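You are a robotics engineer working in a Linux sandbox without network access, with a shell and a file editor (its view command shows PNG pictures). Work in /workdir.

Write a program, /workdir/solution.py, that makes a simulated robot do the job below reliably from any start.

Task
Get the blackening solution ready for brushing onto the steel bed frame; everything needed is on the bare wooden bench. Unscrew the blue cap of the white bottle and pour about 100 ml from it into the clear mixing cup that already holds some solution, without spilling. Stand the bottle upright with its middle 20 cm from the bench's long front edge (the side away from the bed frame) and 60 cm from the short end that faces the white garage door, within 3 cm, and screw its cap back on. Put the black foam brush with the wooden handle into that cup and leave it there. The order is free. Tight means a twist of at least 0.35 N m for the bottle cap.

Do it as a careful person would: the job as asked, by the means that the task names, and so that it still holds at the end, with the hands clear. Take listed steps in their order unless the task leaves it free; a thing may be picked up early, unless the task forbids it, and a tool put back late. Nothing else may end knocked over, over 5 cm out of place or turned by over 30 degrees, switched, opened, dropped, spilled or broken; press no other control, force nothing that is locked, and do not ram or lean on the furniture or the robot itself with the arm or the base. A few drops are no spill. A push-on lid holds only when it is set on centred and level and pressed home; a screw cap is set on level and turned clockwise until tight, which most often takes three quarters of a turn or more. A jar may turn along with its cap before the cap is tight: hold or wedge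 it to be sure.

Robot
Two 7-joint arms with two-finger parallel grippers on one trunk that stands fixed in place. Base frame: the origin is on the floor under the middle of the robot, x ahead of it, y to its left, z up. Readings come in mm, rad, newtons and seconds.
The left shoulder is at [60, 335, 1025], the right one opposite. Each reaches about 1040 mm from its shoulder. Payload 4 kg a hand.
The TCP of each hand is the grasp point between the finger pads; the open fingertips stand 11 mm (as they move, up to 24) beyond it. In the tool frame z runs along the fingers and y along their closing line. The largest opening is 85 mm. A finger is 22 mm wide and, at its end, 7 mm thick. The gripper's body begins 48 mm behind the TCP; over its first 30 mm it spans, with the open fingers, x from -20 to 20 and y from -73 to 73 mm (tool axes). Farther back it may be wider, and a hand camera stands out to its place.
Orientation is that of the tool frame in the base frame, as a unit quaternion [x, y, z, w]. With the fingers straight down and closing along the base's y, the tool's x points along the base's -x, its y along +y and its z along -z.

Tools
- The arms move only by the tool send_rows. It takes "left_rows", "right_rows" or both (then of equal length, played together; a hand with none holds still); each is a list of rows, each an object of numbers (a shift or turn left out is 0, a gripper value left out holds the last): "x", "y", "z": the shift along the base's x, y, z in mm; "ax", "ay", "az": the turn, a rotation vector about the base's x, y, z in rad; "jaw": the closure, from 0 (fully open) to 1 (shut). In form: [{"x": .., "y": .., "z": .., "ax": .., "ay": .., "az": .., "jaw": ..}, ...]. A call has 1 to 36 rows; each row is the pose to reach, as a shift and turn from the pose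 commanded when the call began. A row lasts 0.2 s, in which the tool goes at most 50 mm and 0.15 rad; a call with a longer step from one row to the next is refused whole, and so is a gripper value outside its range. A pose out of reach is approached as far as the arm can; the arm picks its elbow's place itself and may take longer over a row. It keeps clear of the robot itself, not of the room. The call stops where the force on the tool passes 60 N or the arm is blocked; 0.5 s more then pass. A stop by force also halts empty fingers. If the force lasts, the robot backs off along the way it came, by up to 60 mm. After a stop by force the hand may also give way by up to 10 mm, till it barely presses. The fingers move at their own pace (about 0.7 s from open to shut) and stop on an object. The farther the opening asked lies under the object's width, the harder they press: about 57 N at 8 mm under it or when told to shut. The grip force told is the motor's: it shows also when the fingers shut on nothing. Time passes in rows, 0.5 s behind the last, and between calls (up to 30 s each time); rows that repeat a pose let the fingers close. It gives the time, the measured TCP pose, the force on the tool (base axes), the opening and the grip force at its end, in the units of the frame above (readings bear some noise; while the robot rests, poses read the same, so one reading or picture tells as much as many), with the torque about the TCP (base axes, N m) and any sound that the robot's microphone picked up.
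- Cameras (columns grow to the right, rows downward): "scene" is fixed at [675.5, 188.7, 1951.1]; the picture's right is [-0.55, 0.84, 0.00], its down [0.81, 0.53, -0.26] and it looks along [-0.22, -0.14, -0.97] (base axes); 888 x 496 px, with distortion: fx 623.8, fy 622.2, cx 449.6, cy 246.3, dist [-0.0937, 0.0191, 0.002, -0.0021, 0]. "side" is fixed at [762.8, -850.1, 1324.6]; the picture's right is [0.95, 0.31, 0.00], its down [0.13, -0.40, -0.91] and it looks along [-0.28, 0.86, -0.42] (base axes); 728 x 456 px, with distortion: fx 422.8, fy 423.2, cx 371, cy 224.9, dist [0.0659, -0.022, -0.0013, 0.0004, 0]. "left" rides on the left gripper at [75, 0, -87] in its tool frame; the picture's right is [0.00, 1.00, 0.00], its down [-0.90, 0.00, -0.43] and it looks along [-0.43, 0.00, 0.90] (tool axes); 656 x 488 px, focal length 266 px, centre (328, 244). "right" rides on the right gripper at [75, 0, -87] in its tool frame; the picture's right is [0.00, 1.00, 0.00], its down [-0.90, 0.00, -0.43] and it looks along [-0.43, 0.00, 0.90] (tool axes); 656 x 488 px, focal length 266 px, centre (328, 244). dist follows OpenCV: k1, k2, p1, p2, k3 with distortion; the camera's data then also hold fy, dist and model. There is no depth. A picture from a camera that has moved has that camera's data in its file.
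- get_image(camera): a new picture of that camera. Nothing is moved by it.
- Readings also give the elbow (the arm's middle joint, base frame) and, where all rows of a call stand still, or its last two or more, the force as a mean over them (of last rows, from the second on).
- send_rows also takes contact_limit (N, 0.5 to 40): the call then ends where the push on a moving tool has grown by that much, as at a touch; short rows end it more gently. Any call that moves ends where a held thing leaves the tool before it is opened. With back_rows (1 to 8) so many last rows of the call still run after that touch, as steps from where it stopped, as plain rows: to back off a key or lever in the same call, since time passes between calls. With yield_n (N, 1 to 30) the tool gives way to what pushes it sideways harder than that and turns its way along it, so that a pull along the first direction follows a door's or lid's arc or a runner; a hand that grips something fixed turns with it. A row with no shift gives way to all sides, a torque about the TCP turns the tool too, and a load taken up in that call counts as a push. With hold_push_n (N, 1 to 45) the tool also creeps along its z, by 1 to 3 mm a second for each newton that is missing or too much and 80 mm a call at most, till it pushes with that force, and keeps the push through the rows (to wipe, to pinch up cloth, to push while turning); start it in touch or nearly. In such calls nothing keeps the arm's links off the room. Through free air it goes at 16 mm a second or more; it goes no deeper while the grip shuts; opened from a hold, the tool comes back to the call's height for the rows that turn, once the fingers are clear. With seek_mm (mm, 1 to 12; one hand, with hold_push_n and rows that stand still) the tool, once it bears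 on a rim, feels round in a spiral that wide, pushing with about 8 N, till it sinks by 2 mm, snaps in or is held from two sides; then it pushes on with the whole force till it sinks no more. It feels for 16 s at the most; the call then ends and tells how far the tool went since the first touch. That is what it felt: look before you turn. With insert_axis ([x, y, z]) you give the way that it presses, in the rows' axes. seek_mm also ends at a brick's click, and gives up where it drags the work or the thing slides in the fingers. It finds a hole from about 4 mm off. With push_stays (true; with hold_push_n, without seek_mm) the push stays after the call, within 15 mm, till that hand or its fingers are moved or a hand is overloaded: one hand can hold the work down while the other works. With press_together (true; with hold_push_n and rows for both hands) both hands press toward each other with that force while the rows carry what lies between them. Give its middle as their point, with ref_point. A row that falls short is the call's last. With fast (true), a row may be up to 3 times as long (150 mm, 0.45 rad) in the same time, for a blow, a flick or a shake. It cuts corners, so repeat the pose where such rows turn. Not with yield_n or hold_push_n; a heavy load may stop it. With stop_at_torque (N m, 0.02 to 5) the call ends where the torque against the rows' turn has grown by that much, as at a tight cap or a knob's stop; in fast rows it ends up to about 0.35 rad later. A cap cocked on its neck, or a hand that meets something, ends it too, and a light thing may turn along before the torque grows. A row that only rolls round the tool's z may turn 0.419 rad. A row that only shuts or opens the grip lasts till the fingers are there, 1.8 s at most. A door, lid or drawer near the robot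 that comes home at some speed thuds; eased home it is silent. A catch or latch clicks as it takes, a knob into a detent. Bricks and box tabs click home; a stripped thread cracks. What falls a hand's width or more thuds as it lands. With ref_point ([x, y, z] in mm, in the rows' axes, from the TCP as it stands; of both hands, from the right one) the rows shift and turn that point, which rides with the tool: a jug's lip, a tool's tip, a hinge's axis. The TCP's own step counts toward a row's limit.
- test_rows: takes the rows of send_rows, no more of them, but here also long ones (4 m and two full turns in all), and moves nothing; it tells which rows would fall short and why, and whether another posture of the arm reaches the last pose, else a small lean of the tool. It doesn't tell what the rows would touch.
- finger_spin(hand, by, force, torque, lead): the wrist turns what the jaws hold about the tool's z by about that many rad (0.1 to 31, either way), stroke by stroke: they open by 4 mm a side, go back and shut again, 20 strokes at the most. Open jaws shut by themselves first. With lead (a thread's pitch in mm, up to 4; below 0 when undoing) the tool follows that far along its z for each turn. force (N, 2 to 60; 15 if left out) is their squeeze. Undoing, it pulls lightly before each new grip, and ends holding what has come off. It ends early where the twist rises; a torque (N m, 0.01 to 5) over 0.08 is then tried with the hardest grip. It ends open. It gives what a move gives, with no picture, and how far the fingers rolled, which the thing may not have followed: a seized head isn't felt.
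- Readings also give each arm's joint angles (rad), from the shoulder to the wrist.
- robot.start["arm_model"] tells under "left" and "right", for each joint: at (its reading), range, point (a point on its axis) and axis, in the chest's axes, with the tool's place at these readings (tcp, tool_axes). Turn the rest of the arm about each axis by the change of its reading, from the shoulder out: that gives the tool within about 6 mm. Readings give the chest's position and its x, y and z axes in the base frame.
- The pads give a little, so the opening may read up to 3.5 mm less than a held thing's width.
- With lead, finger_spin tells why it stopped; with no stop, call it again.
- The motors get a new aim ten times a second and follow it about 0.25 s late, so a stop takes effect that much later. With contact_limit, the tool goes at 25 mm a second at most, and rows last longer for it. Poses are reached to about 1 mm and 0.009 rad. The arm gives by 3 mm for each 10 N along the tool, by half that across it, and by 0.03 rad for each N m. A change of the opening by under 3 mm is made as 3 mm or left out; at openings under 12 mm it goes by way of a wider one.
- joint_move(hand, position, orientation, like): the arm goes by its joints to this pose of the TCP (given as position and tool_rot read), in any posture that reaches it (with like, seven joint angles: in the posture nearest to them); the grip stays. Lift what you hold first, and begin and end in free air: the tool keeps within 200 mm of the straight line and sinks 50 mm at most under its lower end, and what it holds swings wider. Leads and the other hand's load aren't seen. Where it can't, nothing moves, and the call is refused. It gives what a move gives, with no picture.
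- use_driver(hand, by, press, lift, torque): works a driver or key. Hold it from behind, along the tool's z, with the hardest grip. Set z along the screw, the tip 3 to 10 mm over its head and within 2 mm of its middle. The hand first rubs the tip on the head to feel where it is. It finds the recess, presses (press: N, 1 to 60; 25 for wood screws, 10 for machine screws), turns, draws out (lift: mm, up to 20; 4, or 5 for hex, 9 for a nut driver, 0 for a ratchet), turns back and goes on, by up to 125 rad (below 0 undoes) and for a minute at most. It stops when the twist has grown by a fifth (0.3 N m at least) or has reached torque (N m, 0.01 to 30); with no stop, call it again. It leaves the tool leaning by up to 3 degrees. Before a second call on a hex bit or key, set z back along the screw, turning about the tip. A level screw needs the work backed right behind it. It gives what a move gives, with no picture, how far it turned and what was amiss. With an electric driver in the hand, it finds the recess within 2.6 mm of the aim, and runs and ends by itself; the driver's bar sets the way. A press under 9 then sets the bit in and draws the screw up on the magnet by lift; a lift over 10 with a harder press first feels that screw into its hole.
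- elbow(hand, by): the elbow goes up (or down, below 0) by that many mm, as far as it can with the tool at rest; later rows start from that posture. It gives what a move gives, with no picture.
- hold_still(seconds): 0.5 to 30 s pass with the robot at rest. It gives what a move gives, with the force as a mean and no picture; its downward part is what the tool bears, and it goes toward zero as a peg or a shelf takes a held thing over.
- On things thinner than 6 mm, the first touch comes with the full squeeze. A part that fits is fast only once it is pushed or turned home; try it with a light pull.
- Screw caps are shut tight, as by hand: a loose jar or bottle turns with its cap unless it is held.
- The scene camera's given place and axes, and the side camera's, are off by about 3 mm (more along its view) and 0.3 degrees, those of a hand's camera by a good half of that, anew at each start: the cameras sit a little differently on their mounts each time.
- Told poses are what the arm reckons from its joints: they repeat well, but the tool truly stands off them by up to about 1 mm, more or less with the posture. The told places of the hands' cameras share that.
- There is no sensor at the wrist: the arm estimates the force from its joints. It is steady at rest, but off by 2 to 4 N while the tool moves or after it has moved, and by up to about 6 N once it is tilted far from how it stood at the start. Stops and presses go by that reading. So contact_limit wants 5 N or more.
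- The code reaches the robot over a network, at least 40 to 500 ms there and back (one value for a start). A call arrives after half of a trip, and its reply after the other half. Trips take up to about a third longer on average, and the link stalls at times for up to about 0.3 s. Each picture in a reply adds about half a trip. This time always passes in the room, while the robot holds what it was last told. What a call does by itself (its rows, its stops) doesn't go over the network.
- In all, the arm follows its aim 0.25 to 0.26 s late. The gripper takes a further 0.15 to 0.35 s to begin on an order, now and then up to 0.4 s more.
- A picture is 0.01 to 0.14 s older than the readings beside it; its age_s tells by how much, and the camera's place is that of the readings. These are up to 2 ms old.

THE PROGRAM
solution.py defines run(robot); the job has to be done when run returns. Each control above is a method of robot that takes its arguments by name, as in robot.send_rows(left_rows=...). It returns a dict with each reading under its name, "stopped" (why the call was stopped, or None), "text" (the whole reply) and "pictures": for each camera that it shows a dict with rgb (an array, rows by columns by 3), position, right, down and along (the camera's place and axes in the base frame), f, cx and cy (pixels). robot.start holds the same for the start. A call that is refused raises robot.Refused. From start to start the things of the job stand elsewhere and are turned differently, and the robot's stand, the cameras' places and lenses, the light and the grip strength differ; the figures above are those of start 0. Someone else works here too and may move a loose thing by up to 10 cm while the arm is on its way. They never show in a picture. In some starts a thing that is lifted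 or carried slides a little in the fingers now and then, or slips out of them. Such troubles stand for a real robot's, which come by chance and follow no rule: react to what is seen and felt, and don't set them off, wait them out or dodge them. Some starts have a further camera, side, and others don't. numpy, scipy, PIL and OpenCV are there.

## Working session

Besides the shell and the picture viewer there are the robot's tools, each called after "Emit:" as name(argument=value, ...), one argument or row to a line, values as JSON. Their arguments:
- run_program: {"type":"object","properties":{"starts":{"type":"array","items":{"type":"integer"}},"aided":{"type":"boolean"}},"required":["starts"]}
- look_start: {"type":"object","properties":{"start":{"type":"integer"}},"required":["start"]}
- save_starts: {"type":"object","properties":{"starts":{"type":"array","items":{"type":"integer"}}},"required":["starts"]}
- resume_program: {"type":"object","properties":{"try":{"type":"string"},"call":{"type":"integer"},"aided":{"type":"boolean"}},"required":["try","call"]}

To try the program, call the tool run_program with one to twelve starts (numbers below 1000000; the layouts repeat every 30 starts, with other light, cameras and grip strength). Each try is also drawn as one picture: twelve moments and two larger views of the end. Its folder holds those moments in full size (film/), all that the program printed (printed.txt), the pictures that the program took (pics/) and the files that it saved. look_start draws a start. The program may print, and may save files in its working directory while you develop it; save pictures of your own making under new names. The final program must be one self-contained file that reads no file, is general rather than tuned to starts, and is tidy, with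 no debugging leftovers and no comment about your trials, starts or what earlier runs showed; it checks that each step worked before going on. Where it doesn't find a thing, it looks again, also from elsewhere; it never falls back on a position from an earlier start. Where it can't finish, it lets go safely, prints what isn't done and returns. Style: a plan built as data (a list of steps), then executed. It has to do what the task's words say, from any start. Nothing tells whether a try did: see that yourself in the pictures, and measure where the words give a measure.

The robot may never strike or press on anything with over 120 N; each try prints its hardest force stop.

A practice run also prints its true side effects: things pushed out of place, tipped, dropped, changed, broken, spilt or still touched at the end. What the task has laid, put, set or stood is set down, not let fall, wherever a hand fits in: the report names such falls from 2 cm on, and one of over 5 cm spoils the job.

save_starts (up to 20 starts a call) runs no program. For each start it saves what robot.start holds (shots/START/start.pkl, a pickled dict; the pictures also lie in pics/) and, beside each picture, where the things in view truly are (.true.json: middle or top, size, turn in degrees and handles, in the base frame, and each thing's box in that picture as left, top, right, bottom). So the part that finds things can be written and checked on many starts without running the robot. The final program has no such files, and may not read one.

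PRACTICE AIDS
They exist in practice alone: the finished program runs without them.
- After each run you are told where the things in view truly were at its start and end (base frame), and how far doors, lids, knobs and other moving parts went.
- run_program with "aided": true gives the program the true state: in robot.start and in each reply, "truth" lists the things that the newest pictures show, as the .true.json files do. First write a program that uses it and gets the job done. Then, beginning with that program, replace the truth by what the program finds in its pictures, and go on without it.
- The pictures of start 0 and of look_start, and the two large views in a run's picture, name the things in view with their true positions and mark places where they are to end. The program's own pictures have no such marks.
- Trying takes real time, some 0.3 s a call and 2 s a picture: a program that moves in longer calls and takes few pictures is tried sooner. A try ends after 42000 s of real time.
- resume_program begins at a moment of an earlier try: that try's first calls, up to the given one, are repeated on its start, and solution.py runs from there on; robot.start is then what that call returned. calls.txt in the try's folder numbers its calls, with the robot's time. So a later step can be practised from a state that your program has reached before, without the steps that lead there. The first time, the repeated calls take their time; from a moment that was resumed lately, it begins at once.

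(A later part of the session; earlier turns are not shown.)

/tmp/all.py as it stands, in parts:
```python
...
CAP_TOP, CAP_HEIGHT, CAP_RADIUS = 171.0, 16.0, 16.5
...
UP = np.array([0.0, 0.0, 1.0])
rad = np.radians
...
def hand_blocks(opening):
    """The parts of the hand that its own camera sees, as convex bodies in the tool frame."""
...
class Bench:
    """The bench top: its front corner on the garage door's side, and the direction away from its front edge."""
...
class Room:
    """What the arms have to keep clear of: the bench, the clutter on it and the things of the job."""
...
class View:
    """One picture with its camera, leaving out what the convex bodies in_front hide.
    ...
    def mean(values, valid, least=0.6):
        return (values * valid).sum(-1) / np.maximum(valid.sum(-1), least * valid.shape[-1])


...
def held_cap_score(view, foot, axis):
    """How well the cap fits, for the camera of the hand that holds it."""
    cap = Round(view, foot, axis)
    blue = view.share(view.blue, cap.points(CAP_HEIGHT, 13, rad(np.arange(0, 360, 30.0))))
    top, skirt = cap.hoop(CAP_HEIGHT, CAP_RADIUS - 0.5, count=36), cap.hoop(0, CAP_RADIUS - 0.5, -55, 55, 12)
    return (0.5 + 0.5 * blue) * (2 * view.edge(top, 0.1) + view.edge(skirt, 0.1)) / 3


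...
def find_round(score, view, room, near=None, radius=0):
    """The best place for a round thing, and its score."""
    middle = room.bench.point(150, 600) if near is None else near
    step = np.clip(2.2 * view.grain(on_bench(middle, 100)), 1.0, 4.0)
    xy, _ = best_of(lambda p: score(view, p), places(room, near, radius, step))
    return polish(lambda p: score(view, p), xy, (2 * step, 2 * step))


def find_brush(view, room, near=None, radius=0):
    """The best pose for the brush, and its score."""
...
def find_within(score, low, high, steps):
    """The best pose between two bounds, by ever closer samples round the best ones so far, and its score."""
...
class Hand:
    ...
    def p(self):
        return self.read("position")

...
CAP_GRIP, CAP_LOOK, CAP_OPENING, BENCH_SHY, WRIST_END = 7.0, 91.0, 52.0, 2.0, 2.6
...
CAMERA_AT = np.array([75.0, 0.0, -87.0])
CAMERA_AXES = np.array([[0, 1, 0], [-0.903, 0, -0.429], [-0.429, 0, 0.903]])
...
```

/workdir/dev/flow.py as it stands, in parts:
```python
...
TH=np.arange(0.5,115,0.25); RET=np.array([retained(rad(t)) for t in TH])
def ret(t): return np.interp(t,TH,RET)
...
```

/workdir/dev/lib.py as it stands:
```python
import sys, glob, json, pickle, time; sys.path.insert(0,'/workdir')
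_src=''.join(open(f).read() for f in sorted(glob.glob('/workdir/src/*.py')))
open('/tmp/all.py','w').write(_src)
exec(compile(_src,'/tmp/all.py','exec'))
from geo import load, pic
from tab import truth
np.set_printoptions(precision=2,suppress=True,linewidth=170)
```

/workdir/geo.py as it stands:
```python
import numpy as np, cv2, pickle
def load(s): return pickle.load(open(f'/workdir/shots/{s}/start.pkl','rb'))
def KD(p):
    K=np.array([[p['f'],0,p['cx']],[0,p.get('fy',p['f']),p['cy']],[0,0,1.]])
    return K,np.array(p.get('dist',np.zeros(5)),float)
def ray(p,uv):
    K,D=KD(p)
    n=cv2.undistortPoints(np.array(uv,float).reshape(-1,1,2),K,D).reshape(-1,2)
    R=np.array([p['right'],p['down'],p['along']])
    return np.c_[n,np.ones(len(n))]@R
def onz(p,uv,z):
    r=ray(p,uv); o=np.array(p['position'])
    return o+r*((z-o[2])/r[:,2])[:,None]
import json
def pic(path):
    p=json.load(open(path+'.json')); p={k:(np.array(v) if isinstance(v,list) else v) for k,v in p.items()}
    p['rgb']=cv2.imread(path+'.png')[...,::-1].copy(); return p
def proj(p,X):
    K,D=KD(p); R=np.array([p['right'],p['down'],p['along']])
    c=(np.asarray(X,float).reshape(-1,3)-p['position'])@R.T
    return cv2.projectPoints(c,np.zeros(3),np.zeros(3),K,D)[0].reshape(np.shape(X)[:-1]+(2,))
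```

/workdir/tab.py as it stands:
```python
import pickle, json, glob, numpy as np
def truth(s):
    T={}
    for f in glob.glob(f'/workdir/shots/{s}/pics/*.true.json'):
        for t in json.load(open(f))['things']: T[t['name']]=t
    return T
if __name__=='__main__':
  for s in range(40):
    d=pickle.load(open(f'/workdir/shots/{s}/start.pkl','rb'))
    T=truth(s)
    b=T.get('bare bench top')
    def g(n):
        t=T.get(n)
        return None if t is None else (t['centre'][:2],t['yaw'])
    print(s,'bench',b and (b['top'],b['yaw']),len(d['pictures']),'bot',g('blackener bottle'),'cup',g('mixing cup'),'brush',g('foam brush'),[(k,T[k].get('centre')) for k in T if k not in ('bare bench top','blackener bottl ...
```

```bash
cd /workdir && cat > dev/flow3.py <<'E'
import sys; sys.path.insert(0,'/workdir/dev')
from flow import *
MODELS=[([0.80,1.0,1.215,19.6,0.57],204,312),([0.566,1.5,1.206,20,0.66],214,320),([0.14,2.5,1.23,20.3,1.09],250,356)]
def tf(v): return np.interp(-v,-RET,TH)
class Sim:
    def __init__(s,seed,model,extra=0):
        s.r=r=np.random.default_rng(seed); P,lo,hi=MODELS[model]
        s.k,s.p,s.s,s.e,s.tau=P; s.k*=np.exp(r.normal(0,0.15)); s.s*=1+r.normal(0,0.04); s.e+=r.normal(0,3)
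        s.V=s.V0=r.uniform(lo-10,hi+10)+extra; s.th=56.0; s.X=0; s.trip=r.uniform(0.06,0.65); s.cling=0; s.t=0; s.tops=0; s.q=0; s.qmax=0
    def run(s,T,to=None):
        n=max(1,int(round(T/0.05))); path=np.linspace(s.th,s.th if to is None else to,n+1)[1:]
        for th,R in zip(path,150+s.s*(ret(path)-150)):
            q=10*s.k*(max(s.V-R,0)/50)**s.p; s.V-=q*T/n; s.X+=T/n*(q/(q+2)-s.X)/s.tau
            s.cling+=T/n*q*np.clip((9-q)/4,0,1)*np.clip((89-th)/4,0,1); s.qmax=max(s.qmax,q)
        s.th=path[-1]; s.t+=T; s.q=q
    def tilt(s,to,swing):
        to=min(to,108)+s.r.normal(0,0.15)
        s.run(s.trip/2+0.25); s.run(0.2*(np.ceil(abs(rad(to-s.th))/swing)+0.5),to); s.run(0.35+s.trip/2)
    def by(s,ml,swing): s.tilt(tf(ret(s.th)-ml),swing)
    def read(s,wait=0,see=True):
        if wait: s.run(wait+s.trip+(s.trip+1.2)*see)
        s.run(s.trip/2); v=s.V0-s.V-0.15*s.q+s.e*s.X+s.r.normal(0,1+5.5*min(1,3*s.X)); s.run(s.trip+0.35)
        return 100-v
def finish(s):
    for _ in range(3):
        st=s.th; s.tilt(st-17,0.1); w=s.read(2.5)
        if w<9: break
        s.tops+=1; s.tilt(st-2.9,0.05); s.tilt(tf(ret(st)-0.7*w),0.008); s.run(2+s.trip)
def seek(s,step):
    while s.th<105:
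        s.by(step,0.05); w=s.read()
        if w<92: return w
def old(s):
    seek(s,28)
    for _ in range(3):
        w=s.read(1.5)
        if w<16: break
        s.by(w+13,0.006)
    finish(s)
def stepping(step,cap,gain,stop,swing=0.03):
    def f(s):
        w=seek(s,step)
        for _ in range(12):
            if w<stop: break
            s.by(min(cap,gain*(w-stop)+5),swing); w=s.read()
        finish(s)
    return f
def kick(step,k,add,stop,wait=0.8):
    def f(s):
        w=seek(s,step); s.by(np.clip(w-k,0,60),0.03)
        for _ in range(3):
            w=s.read(wait,False)
            if w<stop: break
            s.by(w+add,0.015)
        finish(s)
    return f
def ev(name,f,N=120,extra=0):
    out=[]
    for m in range(3):
        S=[Sim(i,m,extra) for i in range(N)]
        for s in S: f(s)
        v=np.array([s.V0-s.V for s in S]); c=np.array([s.cling for s in S])
        out.append('%3.0f±%4.1f [%3.0f %3.0f] cl %4.1f/%4.1f top %.2f q%2.0f'%(v.mean(),v.std(),v.min(),v.max(),c.mean(),c.max(),np.mean([s.tops for s in S]),np.mean([s.qmax for s in S])))
    print('%-22s'%name,' | '.join(out),flush=True)
if __name__=='__main__':
    ev('old',old)
    for a in ((28,28,0.5,10),(40,28,0.5,10),(40,35,0.5,15),(45,30,0.4,10),(55,30,0.4,10),(45,25,0.3,10),(45,25,0.3,5),(45,45,0.6,15)): ev('step %s'%(a,),stepping(*a))
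    for a in ((40,40,-10,12),(45,40,-15,12),(45,30,-10,12)): ev('kick %s'%(a,),kick(*a))
E
timeout 570 python dev/flow3.py
```

```text
old                    105± 9.4 [ 90 140] cl 15.6/42.5 top 0.22 q14 | 104± 8.5 [ 91 133] cl 15.1/43.9 top 0.23 q15 | 104± 8.7 [ 90 132] cl 15.8/46.3 top 0.28 q16
step (28, 28, 0.5, 10) 106±10.9 [ 91 133] cl  9.7/50.8 top 0.33 q13 | 104±10.3 [ 91 132] cl  9.7/49.1 top 0.32 q14 | 104± 9.6 [ 90 126] cl 10.8/50.2 top 0.29 q15
step (40, 28, 0.5, 10) 105±10.9 [ 91 130] cl  7.7/32.5 top 0.24 q13 | 106±10.8 [ 90 131] cl  7.8/38.1 top 0.32 q14 | 107±11.0 [ 91 127] cl  8.8/46.7 top 0.37 q15
step (40, 35, 0.5, 15) 110±11.8 [ 89 134] cl  7.1/29.7 top 0.57 q13 | 109±10.7 [ 90 131] cl  7.2/34.8 top 0.57 q15 | 109±10.8 [ 89 130] cl  8.2/36.0 top 0.57 q16
step (45, 30, 0.4, 10) 105±10.3 [ 90 130] cl  7.0/37.5 top 0.31 q13 | 105± 9.7 [ 92 125] cl  7.3/35.1 top 0.38 q14 | 104± 9.6 [ 91 123] cl  8.0/35.7 top 0.33 q15
step (55, 30, 0.4, 10) 104±10.6 [ 90 129] cl  6.4/39.5 top 0.26 q13 | 104±10.3 [ 90 126] cl  6.6/40.7 top 0.33 q14 | 104±10.1 [ 90 125] cl  7.6/40.6 top 0.30 q15
step (45, 25, 0.3, 10) 105± 9.7 [ 90 127] cl  8.6/56.7 top 0.48 q11 | 105± 9.0 [ 90 123] cl  8.8/53.2 top 0.50 q12 | 105± 9.0 [ 90 121] cl  9.4/52.4 top 0.49 q13
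step (45, 25, 0.3, 5)  105± 9.3 [ 90 126] cl  8.1/50.9 top 0.26 q12 | 103± 9.2 [ 90 126] cl  8.3/48.2 top 0.27 q12 | 103± 8.8 [ 90 124] cl  9.1/48.7 top 0.28 q13
step (45, 45, 0.6, 15) 110±14.1 [ 90 141] cl  5.6/21.5 top 0.39 q15 | 109±12.8 [ 91 136] cl  5.7/21.4 top 0.41 q17 | 108±12.7 [ 90 134] cl  6.5/20.6 top 0.35 q19
kick (40, 40, -10, 12) 107± 9.8 [ 91 132] cl  6.9/30.7 top 0.33 q14 | 106± 8.8 [ 90 129] cl  7.0/28.6 top 0.32 q16 | 103± 8.7 [ 89 123] cl  7.7/30.3 top 0.27 q17
kick (45, 40, -15, 12) 105± 9.4 [ 91 127] cl  6.8/42.6 top 0.33 q14 | 105± 8.7 [ 90 123] cl  6.9/40.0 top 0.40 q15 | 104± 8.9 [ 91 124] cl  7.6/38.7 top 0.37 q17
kick (45, 30, -10, 12) 106± 9.9 [ 91 131] cl  5.7/31.8 top 0.23 q15 | 105± 9.4 [ 91 129] cl  5.8/29.8 top 0.23 q17 | 105± 9.3 [ 90 124] cl  6.6/29.4 top 0.28 q19
```

```bash
cd /workdir && cat > dev/flow4.py <<'E'
import sys; sys.path.insert(0,'/workdir/dev')
from flow3 import *
def fin(s,g,sub,hold):
    for _ in range(3):
        st=s.th; s.tilt(st-17,0.1); w=s.read(2.5)
        if not hasattr(s,'first'): s.first=s.V0-s.V
        if w<9: break
        s.tops+=1; s.tilt(st-2.9,0.05); s.tilt(tf(ret(st)-g*w+sub),0.008); s.run(hold+s.trip)
def ctl(step,k,cap,g,add,stop,wait,see,tg=0.7,sub=0,hold=2,sw=0.015):
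    def f(s):
        w=seek(s,step)
        if cap: s.by(np.clip(w-k,0,cap),0.03)
        for _ in range(4):
            w=s.read(wait,see)
            if w<stop: break
            s.by(g*w+add,sw)
        fin(s,tg,sub,hold)
    return f
def ev(a,N=100,extra=0):
    S=[Sim(i+1000*m,m,extra) for m in range(3) for i in range(N)]
    for s in S: ctl(*a)(s)
    v=np.array([s.V0-s.V for s in S]); c=np.array([s.cling for s in S]); f=np.array([s.first for s in S]); t=np.array([s.tops for s in S])>0
    print('%-62s first %3.0f±%4.1f final %3.0f±%4.1f max %3.0f >120 %2.0f%% | top %2.0f%% -> %3.0f±%2.0f | cling %4.1f p95 %4.1f'%(a,f.mean(),f.std(),v.mean(),v.std(),v.max(),100*np.mean(v>120),100*t.mean(),v[t].mean(),v[t].std(),c.mean(),np.percentile(c,95)),flush=True)
if __name__=='__main__':
  for a in [(28,0,0,1,13,16,1.5,True,0.7,0,2,0.006),
          (45,35,60,1,0,16,1.5,True),(45,35,60,0.7,0,12,1.5,True),(45,30,60,0.7,0,12,1.0,True),(45,20,70,0.7,0,10,1.0,True),
          (45,30,60,0.5,0,8,0.5,False),(45,30,60,0.5,0,8,0.5,False,0.7,15),(45,30,60,0.4,0,8,0,False,0.7,15),(45,30,60,0.5,0,5,0.5,False,0.7,15),
          (45,20,70,0.5,0,5,1.0,False,0.7,15),(45,20,70,0.5,0,5,0.5,False,0.7,15),(55,20,70,0.5,0,5,0.5,False,0.7,15),(45,20,70,0.5,0,5,0.5,False,0.7,15,1.0),(45,20,70,0.5,0,5,0.5,False,0.7,0,0.5),
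          (45,20,70,0.6,-8,3,0.0,False,0.7,0,0.5)]: ev(a)
E
timeout 570 python dev/flow4.py
```

```text
(28, 0, 0, 1, 13, 16, 1.5, True, 0.7, 0, 2, 0.006)             first 100±12.0 final 105± 8.5 max 140 >120  6% | top 26% -> 108± 4 | cling 16.5 p95 34.1
(45, 35, 60, 1, 0, 16, 1.5, True)                              first 100±12.2 final 105± 7.1 max 129 >120  3% | top 23% -> 106± 4 | cling  9.2 p95 29.1
(45, 35, 60, 0.7, 0, 12, 1.5, True)                            first  96±10.6 final 103± 6.8 max 125 >120  1% | top 31% -> 104± 4 | cling 10.4 p95 36.6
(45, 30, 60, 0.7, 0, 12, 1.0, True)                            first  98±10.8 final 104± 7.3 max 127 >120  3% | top 29% -> 107± 5 | cling  8.7 p95 28.3
(45, 20, 70, 0.7, 0, 10, 1.0, True)                            first 101±11.0 final 106± 8.4 max 134 >120  5% | top 18% -> 109± 5 | cling  7.2 p95 22.4
(45, 30, 60, 0.5, 0, 8, 0.5, False)                            first  97± 8.7 final 104± 8.0 max 123 >120  2% | top 24% -> 114± 5 | cling  6.7 p95 17.1
(45, 30, 60, 0.5, 0, 8, 0.5, False, 0.7, 15)                   first  97± 8.7 final 102± 6.1 max 118 >120  0% | top 24% -> 104± 5 | cling  6.8 p95 17.1
(45, 30, 60, 0.4, 0, 8, 0, False, 0.7, 15)                     first  98± 8.2 final 103± 7.0 max 124 >120  2% | top 23% -> 109± 6 | cling  6.2 p95 14.4
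(45, 30, 60, 0.5, 0, 5, 0.5, False, 0.7, 15)                   first 100± 8.1 final 102± 6.5 max 122 >120  0% | top 13% -> 104± 5 | cling  6.7 p95 17.1
(45, 20, 70, 0.5, 0, 5, 1.0, False, 0.7, 15)                   first 102± 9.4 final 104± 7.6 max 126 >120  3% | top 11% -> 103± 5 | cling  6.4 p95 16.7
(45, 20, 70, 0.5, 0, 5, 0.5, False, 0.7, 15)                   first 102± 8.9 final 105± 7.4 max 124 >120  2% | top 11% -> 109± 6 | cling  6.1 p95 13.5
(55, 20, 70, 0.5, 0, 5, 0.5, False, 0.7, 15)                   first 102± 9.2 final 105± 7.4 max 131 >120  3% | top 11% -> 107± 5 | cling  5.4 p95 12.8
(45, 20, 70, 0.5, 0, 5, 0.5, False, 0.7, 15, 1.0)              first 102± 8.9 final 104± 7.2 max 124 >120  1% | top 11% -> 104± 5 | cling  6.1 p95 13.2
(45, 20, 70, 0.5, 0, 5, 0.5, False, 0.7, 0, 0.5)               first 102± 8.9 final 105± 7.4 max 124 >120  1% | top 11% -> 109± 5 | cling  6.0 p95 13.2
(45, 20, 70, 0.6, -8, 3, 0.0, False, 0.7, 0, 0.5)              first 102± 7.5 final 104± 6.9 max 128 >120  2% | top  7% -> 112± 5 | cling  5.6 p95 12.1
```

```bash
cd /workdir && cat > dev/flow5.py <<'E'
import sys; sys.path.insert(0,'/workdir/dev')
from flow3 import *
def ctl(g,b,least,stop,tg,sub,hold):
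    def f(s):
        w=100
        while w>stop and s.th<105:
            s.by(max(g*w-b,least),0.05); w=s.read()
        for _ in range(3):
            st=s.th; s.tilt(st-17,0.1); w=s.read(2.5)
            if not hasattr(s,'first'): s.first=s.V0-s.V
            if w<10: break
            s.tops+=1; s.tilt(st-2.9,0.05); s.tilt(tf(ret(st)-tg*w+sub),0.05)
            if hold: s.run(hold+s.trip)
    return f
def ev(a,N=100,extra=0):
    S=[Sim(i+1000*m,m,extra) for m in range(3) for i in range(N)]
    for s in S: ctl(*a)(s)
    v=np.array([s.V0-s.V for s in S]); c=np.array([s.cling for s in S]); f=np.array([s.first for s in S]); n=np.array([s.tops for s in S]); t=n>0
    print('%-40s first %3.0f±%4.1f final %3.0f±%4.1f [%3.0f %3.0f] >120 %2.0f%% | top %2.0f%% x%.1f -> %3.0f±%2.0f | cling %4.1f p95 %4.1f | qmax %.0f'%(a,f.mean(),f.std(),v.mean(),v.std(),v.min(),v.max(),100*np.mean(v>120),100*t.mean(),n[t].mean(),v[t].mean(),v[t].std(),c.mean(),np.percentile(c,95),np.mean([s.qmax for s in S])),flush=True)
if __name__=='__main__':
  for a in [(0.5,0,8,5,0.7,0,1),(0.55,5,8,5,0.7,0,1),(0.6,10,8,5,0.7,0,1),(0.7,15,8,5,0.7,0,1),(0.7,15,8,8,0.7,0,1),(0.8,25,8,5,0.7,0,1),(0.8,25,4,3,0.7,0,1),(0.7,15,4,3,0.7,0,1),
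            (0.6,0,8,10,0.7,0,1),(0.6,0,8,10,0.7,0,0),(0.9,25,8,8,0.7,0,0.5),(0.7,15,8,5,0.7,0,0),(0.7,15,8,5,1,0,0),(0.7,15,8,5,0.7,10,1)]: ev(a)
  ev((0.7,15,8,5,0.7,0,1),extra=120); ev((0.7,15,8,5,0.7,0,1),extra=-50)
E
timeout 570 python dev/flow5.py
```

```text
(0.5, 0, 8, 5, 0.7, 0, 1)                first 104± 8.2 final 105± 7.4 [ 90 129] >120  2% | top  5% x1.0 -> 111± 5 | cling  5.6 p95 12.6 | qmax 17
(0.55, 5, 8, 5, 0.7, 0, 1)               first 101± 8.4 final 103± 7.4 [ 89 125] >120  2% | top  8% x1.0 -> 109± 4 | cling  5.8 p95 12.8 | qmax 16
(0.6, 10, 8, 5, 0.7, 0, 1)               first 100± 8.1 final 102± 7.0 [ 89 122] >120  1% | top 12% x1.0 -> 108± 4 | cling  6.0 p95 14.4 | qmax 16
(0.7, 15, 8, 5, 0.7, 0, 1)               first 100± 8.3 final 103± 7.1 [ 90 124] >120  0% | top 12% x1.0 -> 109± 4 | cling  5.7 p95 13.5 | qmax 16
(0.7, 15, 8, 8, 0.7, 0, 1)               first  98± 8.2 final 102± 6.8 [ 90 119] >120  0% | top 17% x1.0 -> 108± 4 | cling  5.7 p95 13.5 | qmax 16
(0.8, 25, 8, 5, 0.7, 0, 1)               first  98± 8.1 final 101± 6.1 [ 89 121] >120  0% | top 17% x1.0 -> 105± 4 | cling  6.2 p95 16.4 | qmax 15
(0.8, 25, 4, 3, 0.7, 0, 1)               first  97± 7.5 final 100± 5.9 [ 89 122] >120  0% | top 18% x1.0 -> 104± 4 | cling  6.5 p95 18.4 | qmax 15
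(0.7, 15, 4, 3, 0.7, 0, 1)               first 100± 8.1 final 102± 7.0 [ 90 122] >120  1% | top 11% x1.0 -> 108± 5 | cling  5.8 p95 13.8 | qmax 16
(0.6, 0, 8, 10, 0.7, 0, 1)               first 104±10.1 final 106± 9.1 [ 88 130] >120  7% | top 10% x1.0 -> 117± 4 | cling  4.7 p95 10.2 | qmax 20
(0.6, 0, 8, 10, 0.7, 0, 0)               first 104±10.1 final 105± 8.4 [ 88 130] >120  4% | top 10% x1.0 -> 105± 4 | cling  4.7 p95 10.2 | qmax 20
(0.9, 25, 8, 8, 0.7, 0, 0.5)             first  99± 8.6 final 102± 6.7 [ 88 121] >120  0% | top 16% x1.0 -> 106± 4 | cling  4.6 p95 12.1 | qmax 18
(0.7, 15, 8, 5, 0.7, 0, 0)               first 100± 8.3 final 101± 6.7 [ 90 124] >120  0% | top 12% x1.0 ->  99± 3 | cling  5.7 p95 13.5 | qmax 16
(0.7, 15, 8, 5, 1, 0, 0)                 first 100± 8.3 final 102± 6.6 [ 90 124] >120  0% | top 12% x1.0 -> 100± 3 | cling  5.7 p95 13.5 | qmax 16
(0.7, 15, 8, 5, 0.7, 10, 1)              first 100± 8.3 final 102± 6.8 [ 90 124] >120  0% | top 12% x1.0 -> 104± 4 | cling  5.7 p95 14.1 | qmax 16
(0.7, 15, 8, 5, 0.7, 0, 1)               first 100± 8.9 final 103± 7.4 [ 89 125] >120  1% | top 15% x1.0 -> 108± 3 | cling 13.2 p95 29.8 | qmax 17
(0.7, 15, 8, 5, 0.7, 0, 1)               first 101± 8.2 final 103± 7.2 [ 90 123] >120  1% | top 10% x1.0 -> 109± 5 | cling  2.2 p95  7.5 | qmax 16
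```

```bash
cd /workdir && sed -n 92,175p runs/028_start223/calls.txt | paste - - - - ; ls runs/028_start223/pics | grep png | sed -n 48,80p | tr '\n' ' '; python - <<'E'
import sys; sys.path.insert(0,'/workdir/dev')
from lib import *
d='/workdir/runs/028_start227/pics/'
def tool(j):
    A=np.array([j['right'],j['down'],j['along']]); R=A.T@CAMERA_AXES; return j['position']-R@CAMERA_AT,R
room=Room(Bench((505,550),0))
for n in ('205_left','208_left'):
    j=pic(d+n); p,R=tool(j); v=View(j,[p+b@R.T for b in hand_blocks(64)])
    print(n,'tcp',p,'brush',find_brush(v,room,np.array([660,-230,-0.8]),125))
E
```

```text
92 190.4 s hold_still	93 192.0 s send_rows	94 195.1 s hold_still	95 195.1 s get_image
96 196.2 s get_image	97 199.7 s send_rows	98 199.7 s get_image	99 200.9 s get_image
100 201.1 s get_image	101 202.2 s get_image	102 205.2 s send_rows	103 208.4 s joint_move
104 209.7 s send_rows	105 214.0 s send_rows	106 214.1 s get_image	107 217.8 s send_rows
108 220.1 s send_rows	109 221.7 s send_rows	110 222.7 s send_rows	111 222.7 s get_image
112 226.1 s send_rows	113 226.1 s get_image	114 227.3 s get_image	115 228.6 s send_rows
116 235.3 s joint_move	117 235.4 s get_image	118 239.0 s send_rows	119 239.1 s get_image
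120 240.8 s send_rows	121 242.9 s send_rows	122 245.2 s send_rows	123 245.3 s get_image
124 248.4 s send_rows	125 249.6 s send_rows	126 253.2 s joint_move	127 254.4 s send_rows
128 254.5 s get_image	129 255.9 s send_rows	130 255.9 s get_image	131 257.3 s send_rows
132 259.4 s send_rows	133 276.8 s send_rows	134 276.9 s get_image	135 279.4 s send_rows
136 280.6 s send_rows	137 284.0 s joint_move	138 285.1 s send_rows	139 285.2 s get_image
140 287.0 s send_rows	141 289.4 s send_rows	142 291.1 s send_rows	143 293.0 s send_rows
144 293.1 s get_image	145 293.3 s get_image	146 294.4 s get_image	147 297.6 s joint_move
148 297.6 s get_image	149 297.9 s get_image	150 299.1 s get_image	151 300.7 s get_image
152 302.1 s send_rows	153 312.0 s joint_move	154 312.1 s get_image	155 315.7 s send_rows
156 315.8 s get_image	157 317.5 s send_rows	158 319.6 s send_rows	159 321.9 s send_rows
160 322.1 s get_image	161 324.6 s send_rows	162 328.3 s joint_move	163 329.5 s send_rows
164 329.5 s get_image	165 330.9 s send_rows	166 331.0 s get_image	167 332.3 s send_rows
168 334.3 s send_rows	169 340.3 s send_rows	170 340.4 s get_image	171 388.0 s finger_spin
172 389.1 s send_rows	173 391.1 s send_rows	174 391.2 s get_image	175 392.7 s send_rows
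118_scene.png 119_left.png 120_scene.png 126_left.png 131_left.png 134_left.png 135_scene.png 138_right.png 140_right.png 145_right.png 151_right.png 153_right.png 158_right.png 163_right.png 169_right.png 170_left.png 171_scene.png 173_scene.png 174_left.png 175_scene.png 176_scene.png 179_right.png 181_right.png 186_right.png 190_right.png 192_right.png 197_right.png 202_left.png 205_left.png 206_scene.png 209_left.png 214_left.png 219_scene.png 205_left tcp [ 582.93 -149.33  913.28] brush (array([ 667.42, -237.42,   -0.81]), np.float64(0.893511482630901))
208_left tcp [ 622.06 -191.99  829.29] brush (array([ 613.55, -186.61,    5.4 ]), np.float64(0.5127067757126774))
```

```bash
cd /workdir/runs/028_start223/pics && python ../../../dev/mont.py 3 145_right.png 151_right.png 153_right.png 158_right.png 192_right.png 197_right.png; cd /workdir; python - <<'E'
import sys; sys.path.insert(0,'/workdir/dev')
from lib import *
d='/workdir/runs/028_start223/pics/'
def tool(j):
    A=np.array([j['right'],j['down'],j['along']]); R=A.T@CAMERA_AXES; return j['position']-R@CAMERA_AT,R
for n in ('145','151','153','158','163','186','190','192','197'):
    j=pic(d+n+'_right'); p,R=tool(j); view=View(j,[p+b@R.T for b in hand_blocks(33)])
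    shift, value = find_within(lambda s: held_cap_score(view, p + (s + (CAP_GRIP + CAP_HEIGHT) * UP) @ R.T, -R[:, 2]),(-10, -4, -22), (10, 4, 16), (1, 0.7, 1.5))
    print(n,p,R[:,0],shift,'%.2f'%value, find_round(mouth_score,view,None,p[:2],20) if p[2]>1040 else '')
E
sed -n 395,428p src/g_job.py; grep -h "^seek\|^sunk" runs/017_*/notes.txt runs/023_*/notes.txt runs/025_*/notes.txt | cut -c1-30,150-330 | head -30
```

```text
145 [ 625.96 -562.14  825.65] [-0.58  0.81 -0.  ] [-2.76 -1.3   5.93] 0.54 
151 [ 601.   -123.68 1062.15] [-0.98  0.18 -0.  ] [-3.37 -1.37  3.79] 0.53 (array([ 600.68, -124.73]), np.float64(0.6988510595811027))
153 [ 601.14 -120.78 1061.37] [-0.99  0.17  0.  ] [-3.11 -1.45  3.32] 0.52 (array([ 600.71, -124.37]), np.float64(0.7393015648744108))
158 [ 592.59 -124.62  990.16] [-0.98  0.17 -0.03] [-2.3  -1.51  3.05] 0.54 
163 [ 626.66 -561.17  874.89] [-0.44  0.9  -0.  ] [-2.28 -1.15  2.92] 0.57 
186 [ 627.38 -562.11  825.66] [-0.59  0.81  0.  ] [-2.98 -1.31  5.48] 0.53 
190 [ 601.19 -123.22 1062.2 ] [-0.98  0.18  0.  ] [-3.5  -1.4   6.06] 0.60 (array([ 601.03, -124.09]), np.float64(0.7427619582837458))
192 [ 601.45 -120.19 1062.04] [-0.98  0.18  0.  ] [-3.28 -1.39  5.74] 0.60 (array([ 600.7 , -123.57]), np.float64(0.7576395822821764))
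197 [ 598.22 -121.78  984.97] [-0.99  0.17 -0.  ] [-3.26 -1.37  5.82] 0.60 
        if self.room.cap is None:
            self.search("cap")

    def set_cap_on(self):
        """Brings the held cap down over the neck and leaves it there, with the fingers round it."""
        right, xy = self.right, self.bottle_place()[:2]
        over, on_rim = on_bench(xy, CAP_TOP + CAP_LOOK), NECK_TOP + CAP_HEIGHT + CAP_GRIP + BENCH_SHY
        R = right.upright(over, WRIST_END)
        right.travel(over, R)
        for _ in range(2):
            view = right.view()
            slide = self.see_cap(view) - self.cap_sight
            if slide[2] < -11:
                raise Trouble("the cap has slid too far between the fingers")
            xy = self.look_down(view, mouth_score, xy)
            over[:2] = xy - (R @ (self.cap_aim + slide * (abs(slide[0]) > 2.5, 0, 0)))[:2]
            right.go(over, R)
        right.go(on_bench(over, on_rim + slide[2] + 6), R, step=12)
        self.left.view()  #dbg
        reply = right.send([{}] * 3, hold_push_n=9, seek_mm=4)
        note("seek", right.p, right.read("force"), reply["stopped"], reply["text"][-200:].replace("\n", " | "))  #dbg
        slide = self.see_cap(right.view()) - self.cap_sight
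        note("sunk %.1f" % (BENCH_TOP + on_rim + slide[2] - right.p[2]))  #dbg
        if right.p[2] > BENCH_TOP + on_rim + slide[2] - 5:
            right.go(over, R, step=12)
            raise Trouble("the cap has not gone over the neck")
        right.load, self.capped = NO_BALLS, True
        if norm(slide) > 4:
            right.grip(CAP_OPENING)
            right.go(right.p + R @ (slide * (1, 0, 1)), step=8)

    def recap(self):
        right = self.right
        self.lay_cap()
seek [551.6 -44.3 985.2] [1.5 he measured one 3, 1024.8] | chest axes: [[1.0, 0.0, 0.0], [0.0, 1.0, 0.0], [0.0, 0.0, 1.0]] | stopped in row 3 (right hand): it sank and bears again, or is held from two sides; the
sunk 8.6
seek [ 568.2 -110.3  984.1] [-sition: [-0.1, 0.1, 1024.9] | chest axes: [[1.0, 0.0, 0.0002], [0.0, 1.0, -0.0001], [-0.0002, 0.0001, 1.0]]
sunk 9.7
seek [ 600.3 -127.7  984.8] [  now the measured one 0, 1024.7] | chest axes: [[1.0, 0.0, 0.0], [0.0, 1.0, 0.0], [0.0, 0.0, 1.0]] | stopped in row 3 (right hand): it sank and bears again, or is held from two side
sunk 7.6
seek [ 630.3 -210.6  984.4] [  now the measured one 4, 1024.8] | chest axes: [[1.0, 0.0, 0.0], [0.0, 1.0, 0.0], [0.0, 0.0, 1.0]] | stopped in row 3 (right hand): it sank and bears again, or is held from two side
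sunk 9.2
seek [ 637.6 -218.   985. ] [- now the measured one 0, 1024.9] | chest axes: [[1.0, 0.0, 0.0], [0.0, 1.0, 0.0], [0.0, 0.0, 1.0]] | stopped in row 3 (right hand): it sank and bears again, or is held from two side
sunk 7.9
seek [ 628.7 -185.9  984.7] [- now the measured one 0, 1024.7] | chest axes: [[1.0, 0.0, 0.0], [0.0, 1.0, 0.0], [0.0, 0.0, 1.0]] | stopped in row 3 (right hand): it sank and bears again, or is held from two side
sunk 8.9
seek [ 603.7 -140.5  985.1] [- now the measured one .9] | chest axes: [[1.0, 0.0, 0.0001], [0.0, 1.0, 0.0], [-0.0001, 0.0, 1.0]] | stopped in row 3 (right hand): it sank and bears again, or is held from two side
sunk 8.3
seek [ 603.  -134.5  983.9] [- now the measured one .9] | chest axes: [[1.0, 0.0, 0.0001], [0.0, 1.0, 0.0], [-0.0001, 0.0, 1.0]] | stopped in row 3 (right hand): it sank and bears again, or is held from two side
sunk 8.3
seek [ 629.3 -217.6  985.2] [- now the measured one 0, 1024.9] | chest axes: [[1.0, 0.0, 0.0], [0.0, 1.0, 0.0], [0.0, 0.0, 1.0]] | stopped in row 3 (right hand): it sank and bears again, or is held from two side
sunk 8.7
seek [ 607.8 -158.1  985. ] [  now the measured one 1, 1024.8] | chest axes: [[1.0, 0.0, 0.0], [0.0, 1.0, 0.0], [0.0, 0.0, 1.0]] | stopped in row 3 (right hand): it sank and bears again, or is held from two side
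sunk 9.1
seek [ 603.7 -102.3  985.4] [  now the measured one 0, 1024.9] | chest axes: [[1.0, 0.0, 0.0], [0.0, 1.0, 0.0], [0.0, 0.0, 1.0]] | stopped in row 3 (right hand): it sank and bears again, or is held from two side
sunk 7.7
seek [547.9 -57.2 985.2] [-0.1on: [-0.2, -0.0, 1024.9] | chest axes: [[1.0, 0.0, 0.0001], [0.0, 1.0, -0.0001], [-0.0001, 0.0001, 1.0]]
sunk 8.1
seek [ 637.6 -161.2  985.1] [1w the measured one .0] | chest axes: [[1.0, 0.0, 0.0001], [0.0, 1.0, 0.0], [-0.0001, 0.0, 1.0]] | stopped in row 3 (right hand): it sank and bears again, or is held from two sides; 
sunk 8.1
seek [ 603.4 -104.   985.5] [  now the measured one 1, 1024.6] | chest axes: [[1.0, 0.0, 0.0], [0.0, 1.0, 0.0], [0.0, 0.0, 1.0]] | stopped in row 3 (right hand): it sank and bears again, or is held from two side
sunk 8.0
seek [ 631.1 -224.2  985.5] [2w the measured one 0, 1024.9] | chest axes: [[1.0, 0.0, 0.0], [0.0, 1.0, 0.0], [0.0, 0.0, 1.0]] | stopped in row 3 (right hand): it sank and bears again, or is held from two sides; 
sunk 7.9
```

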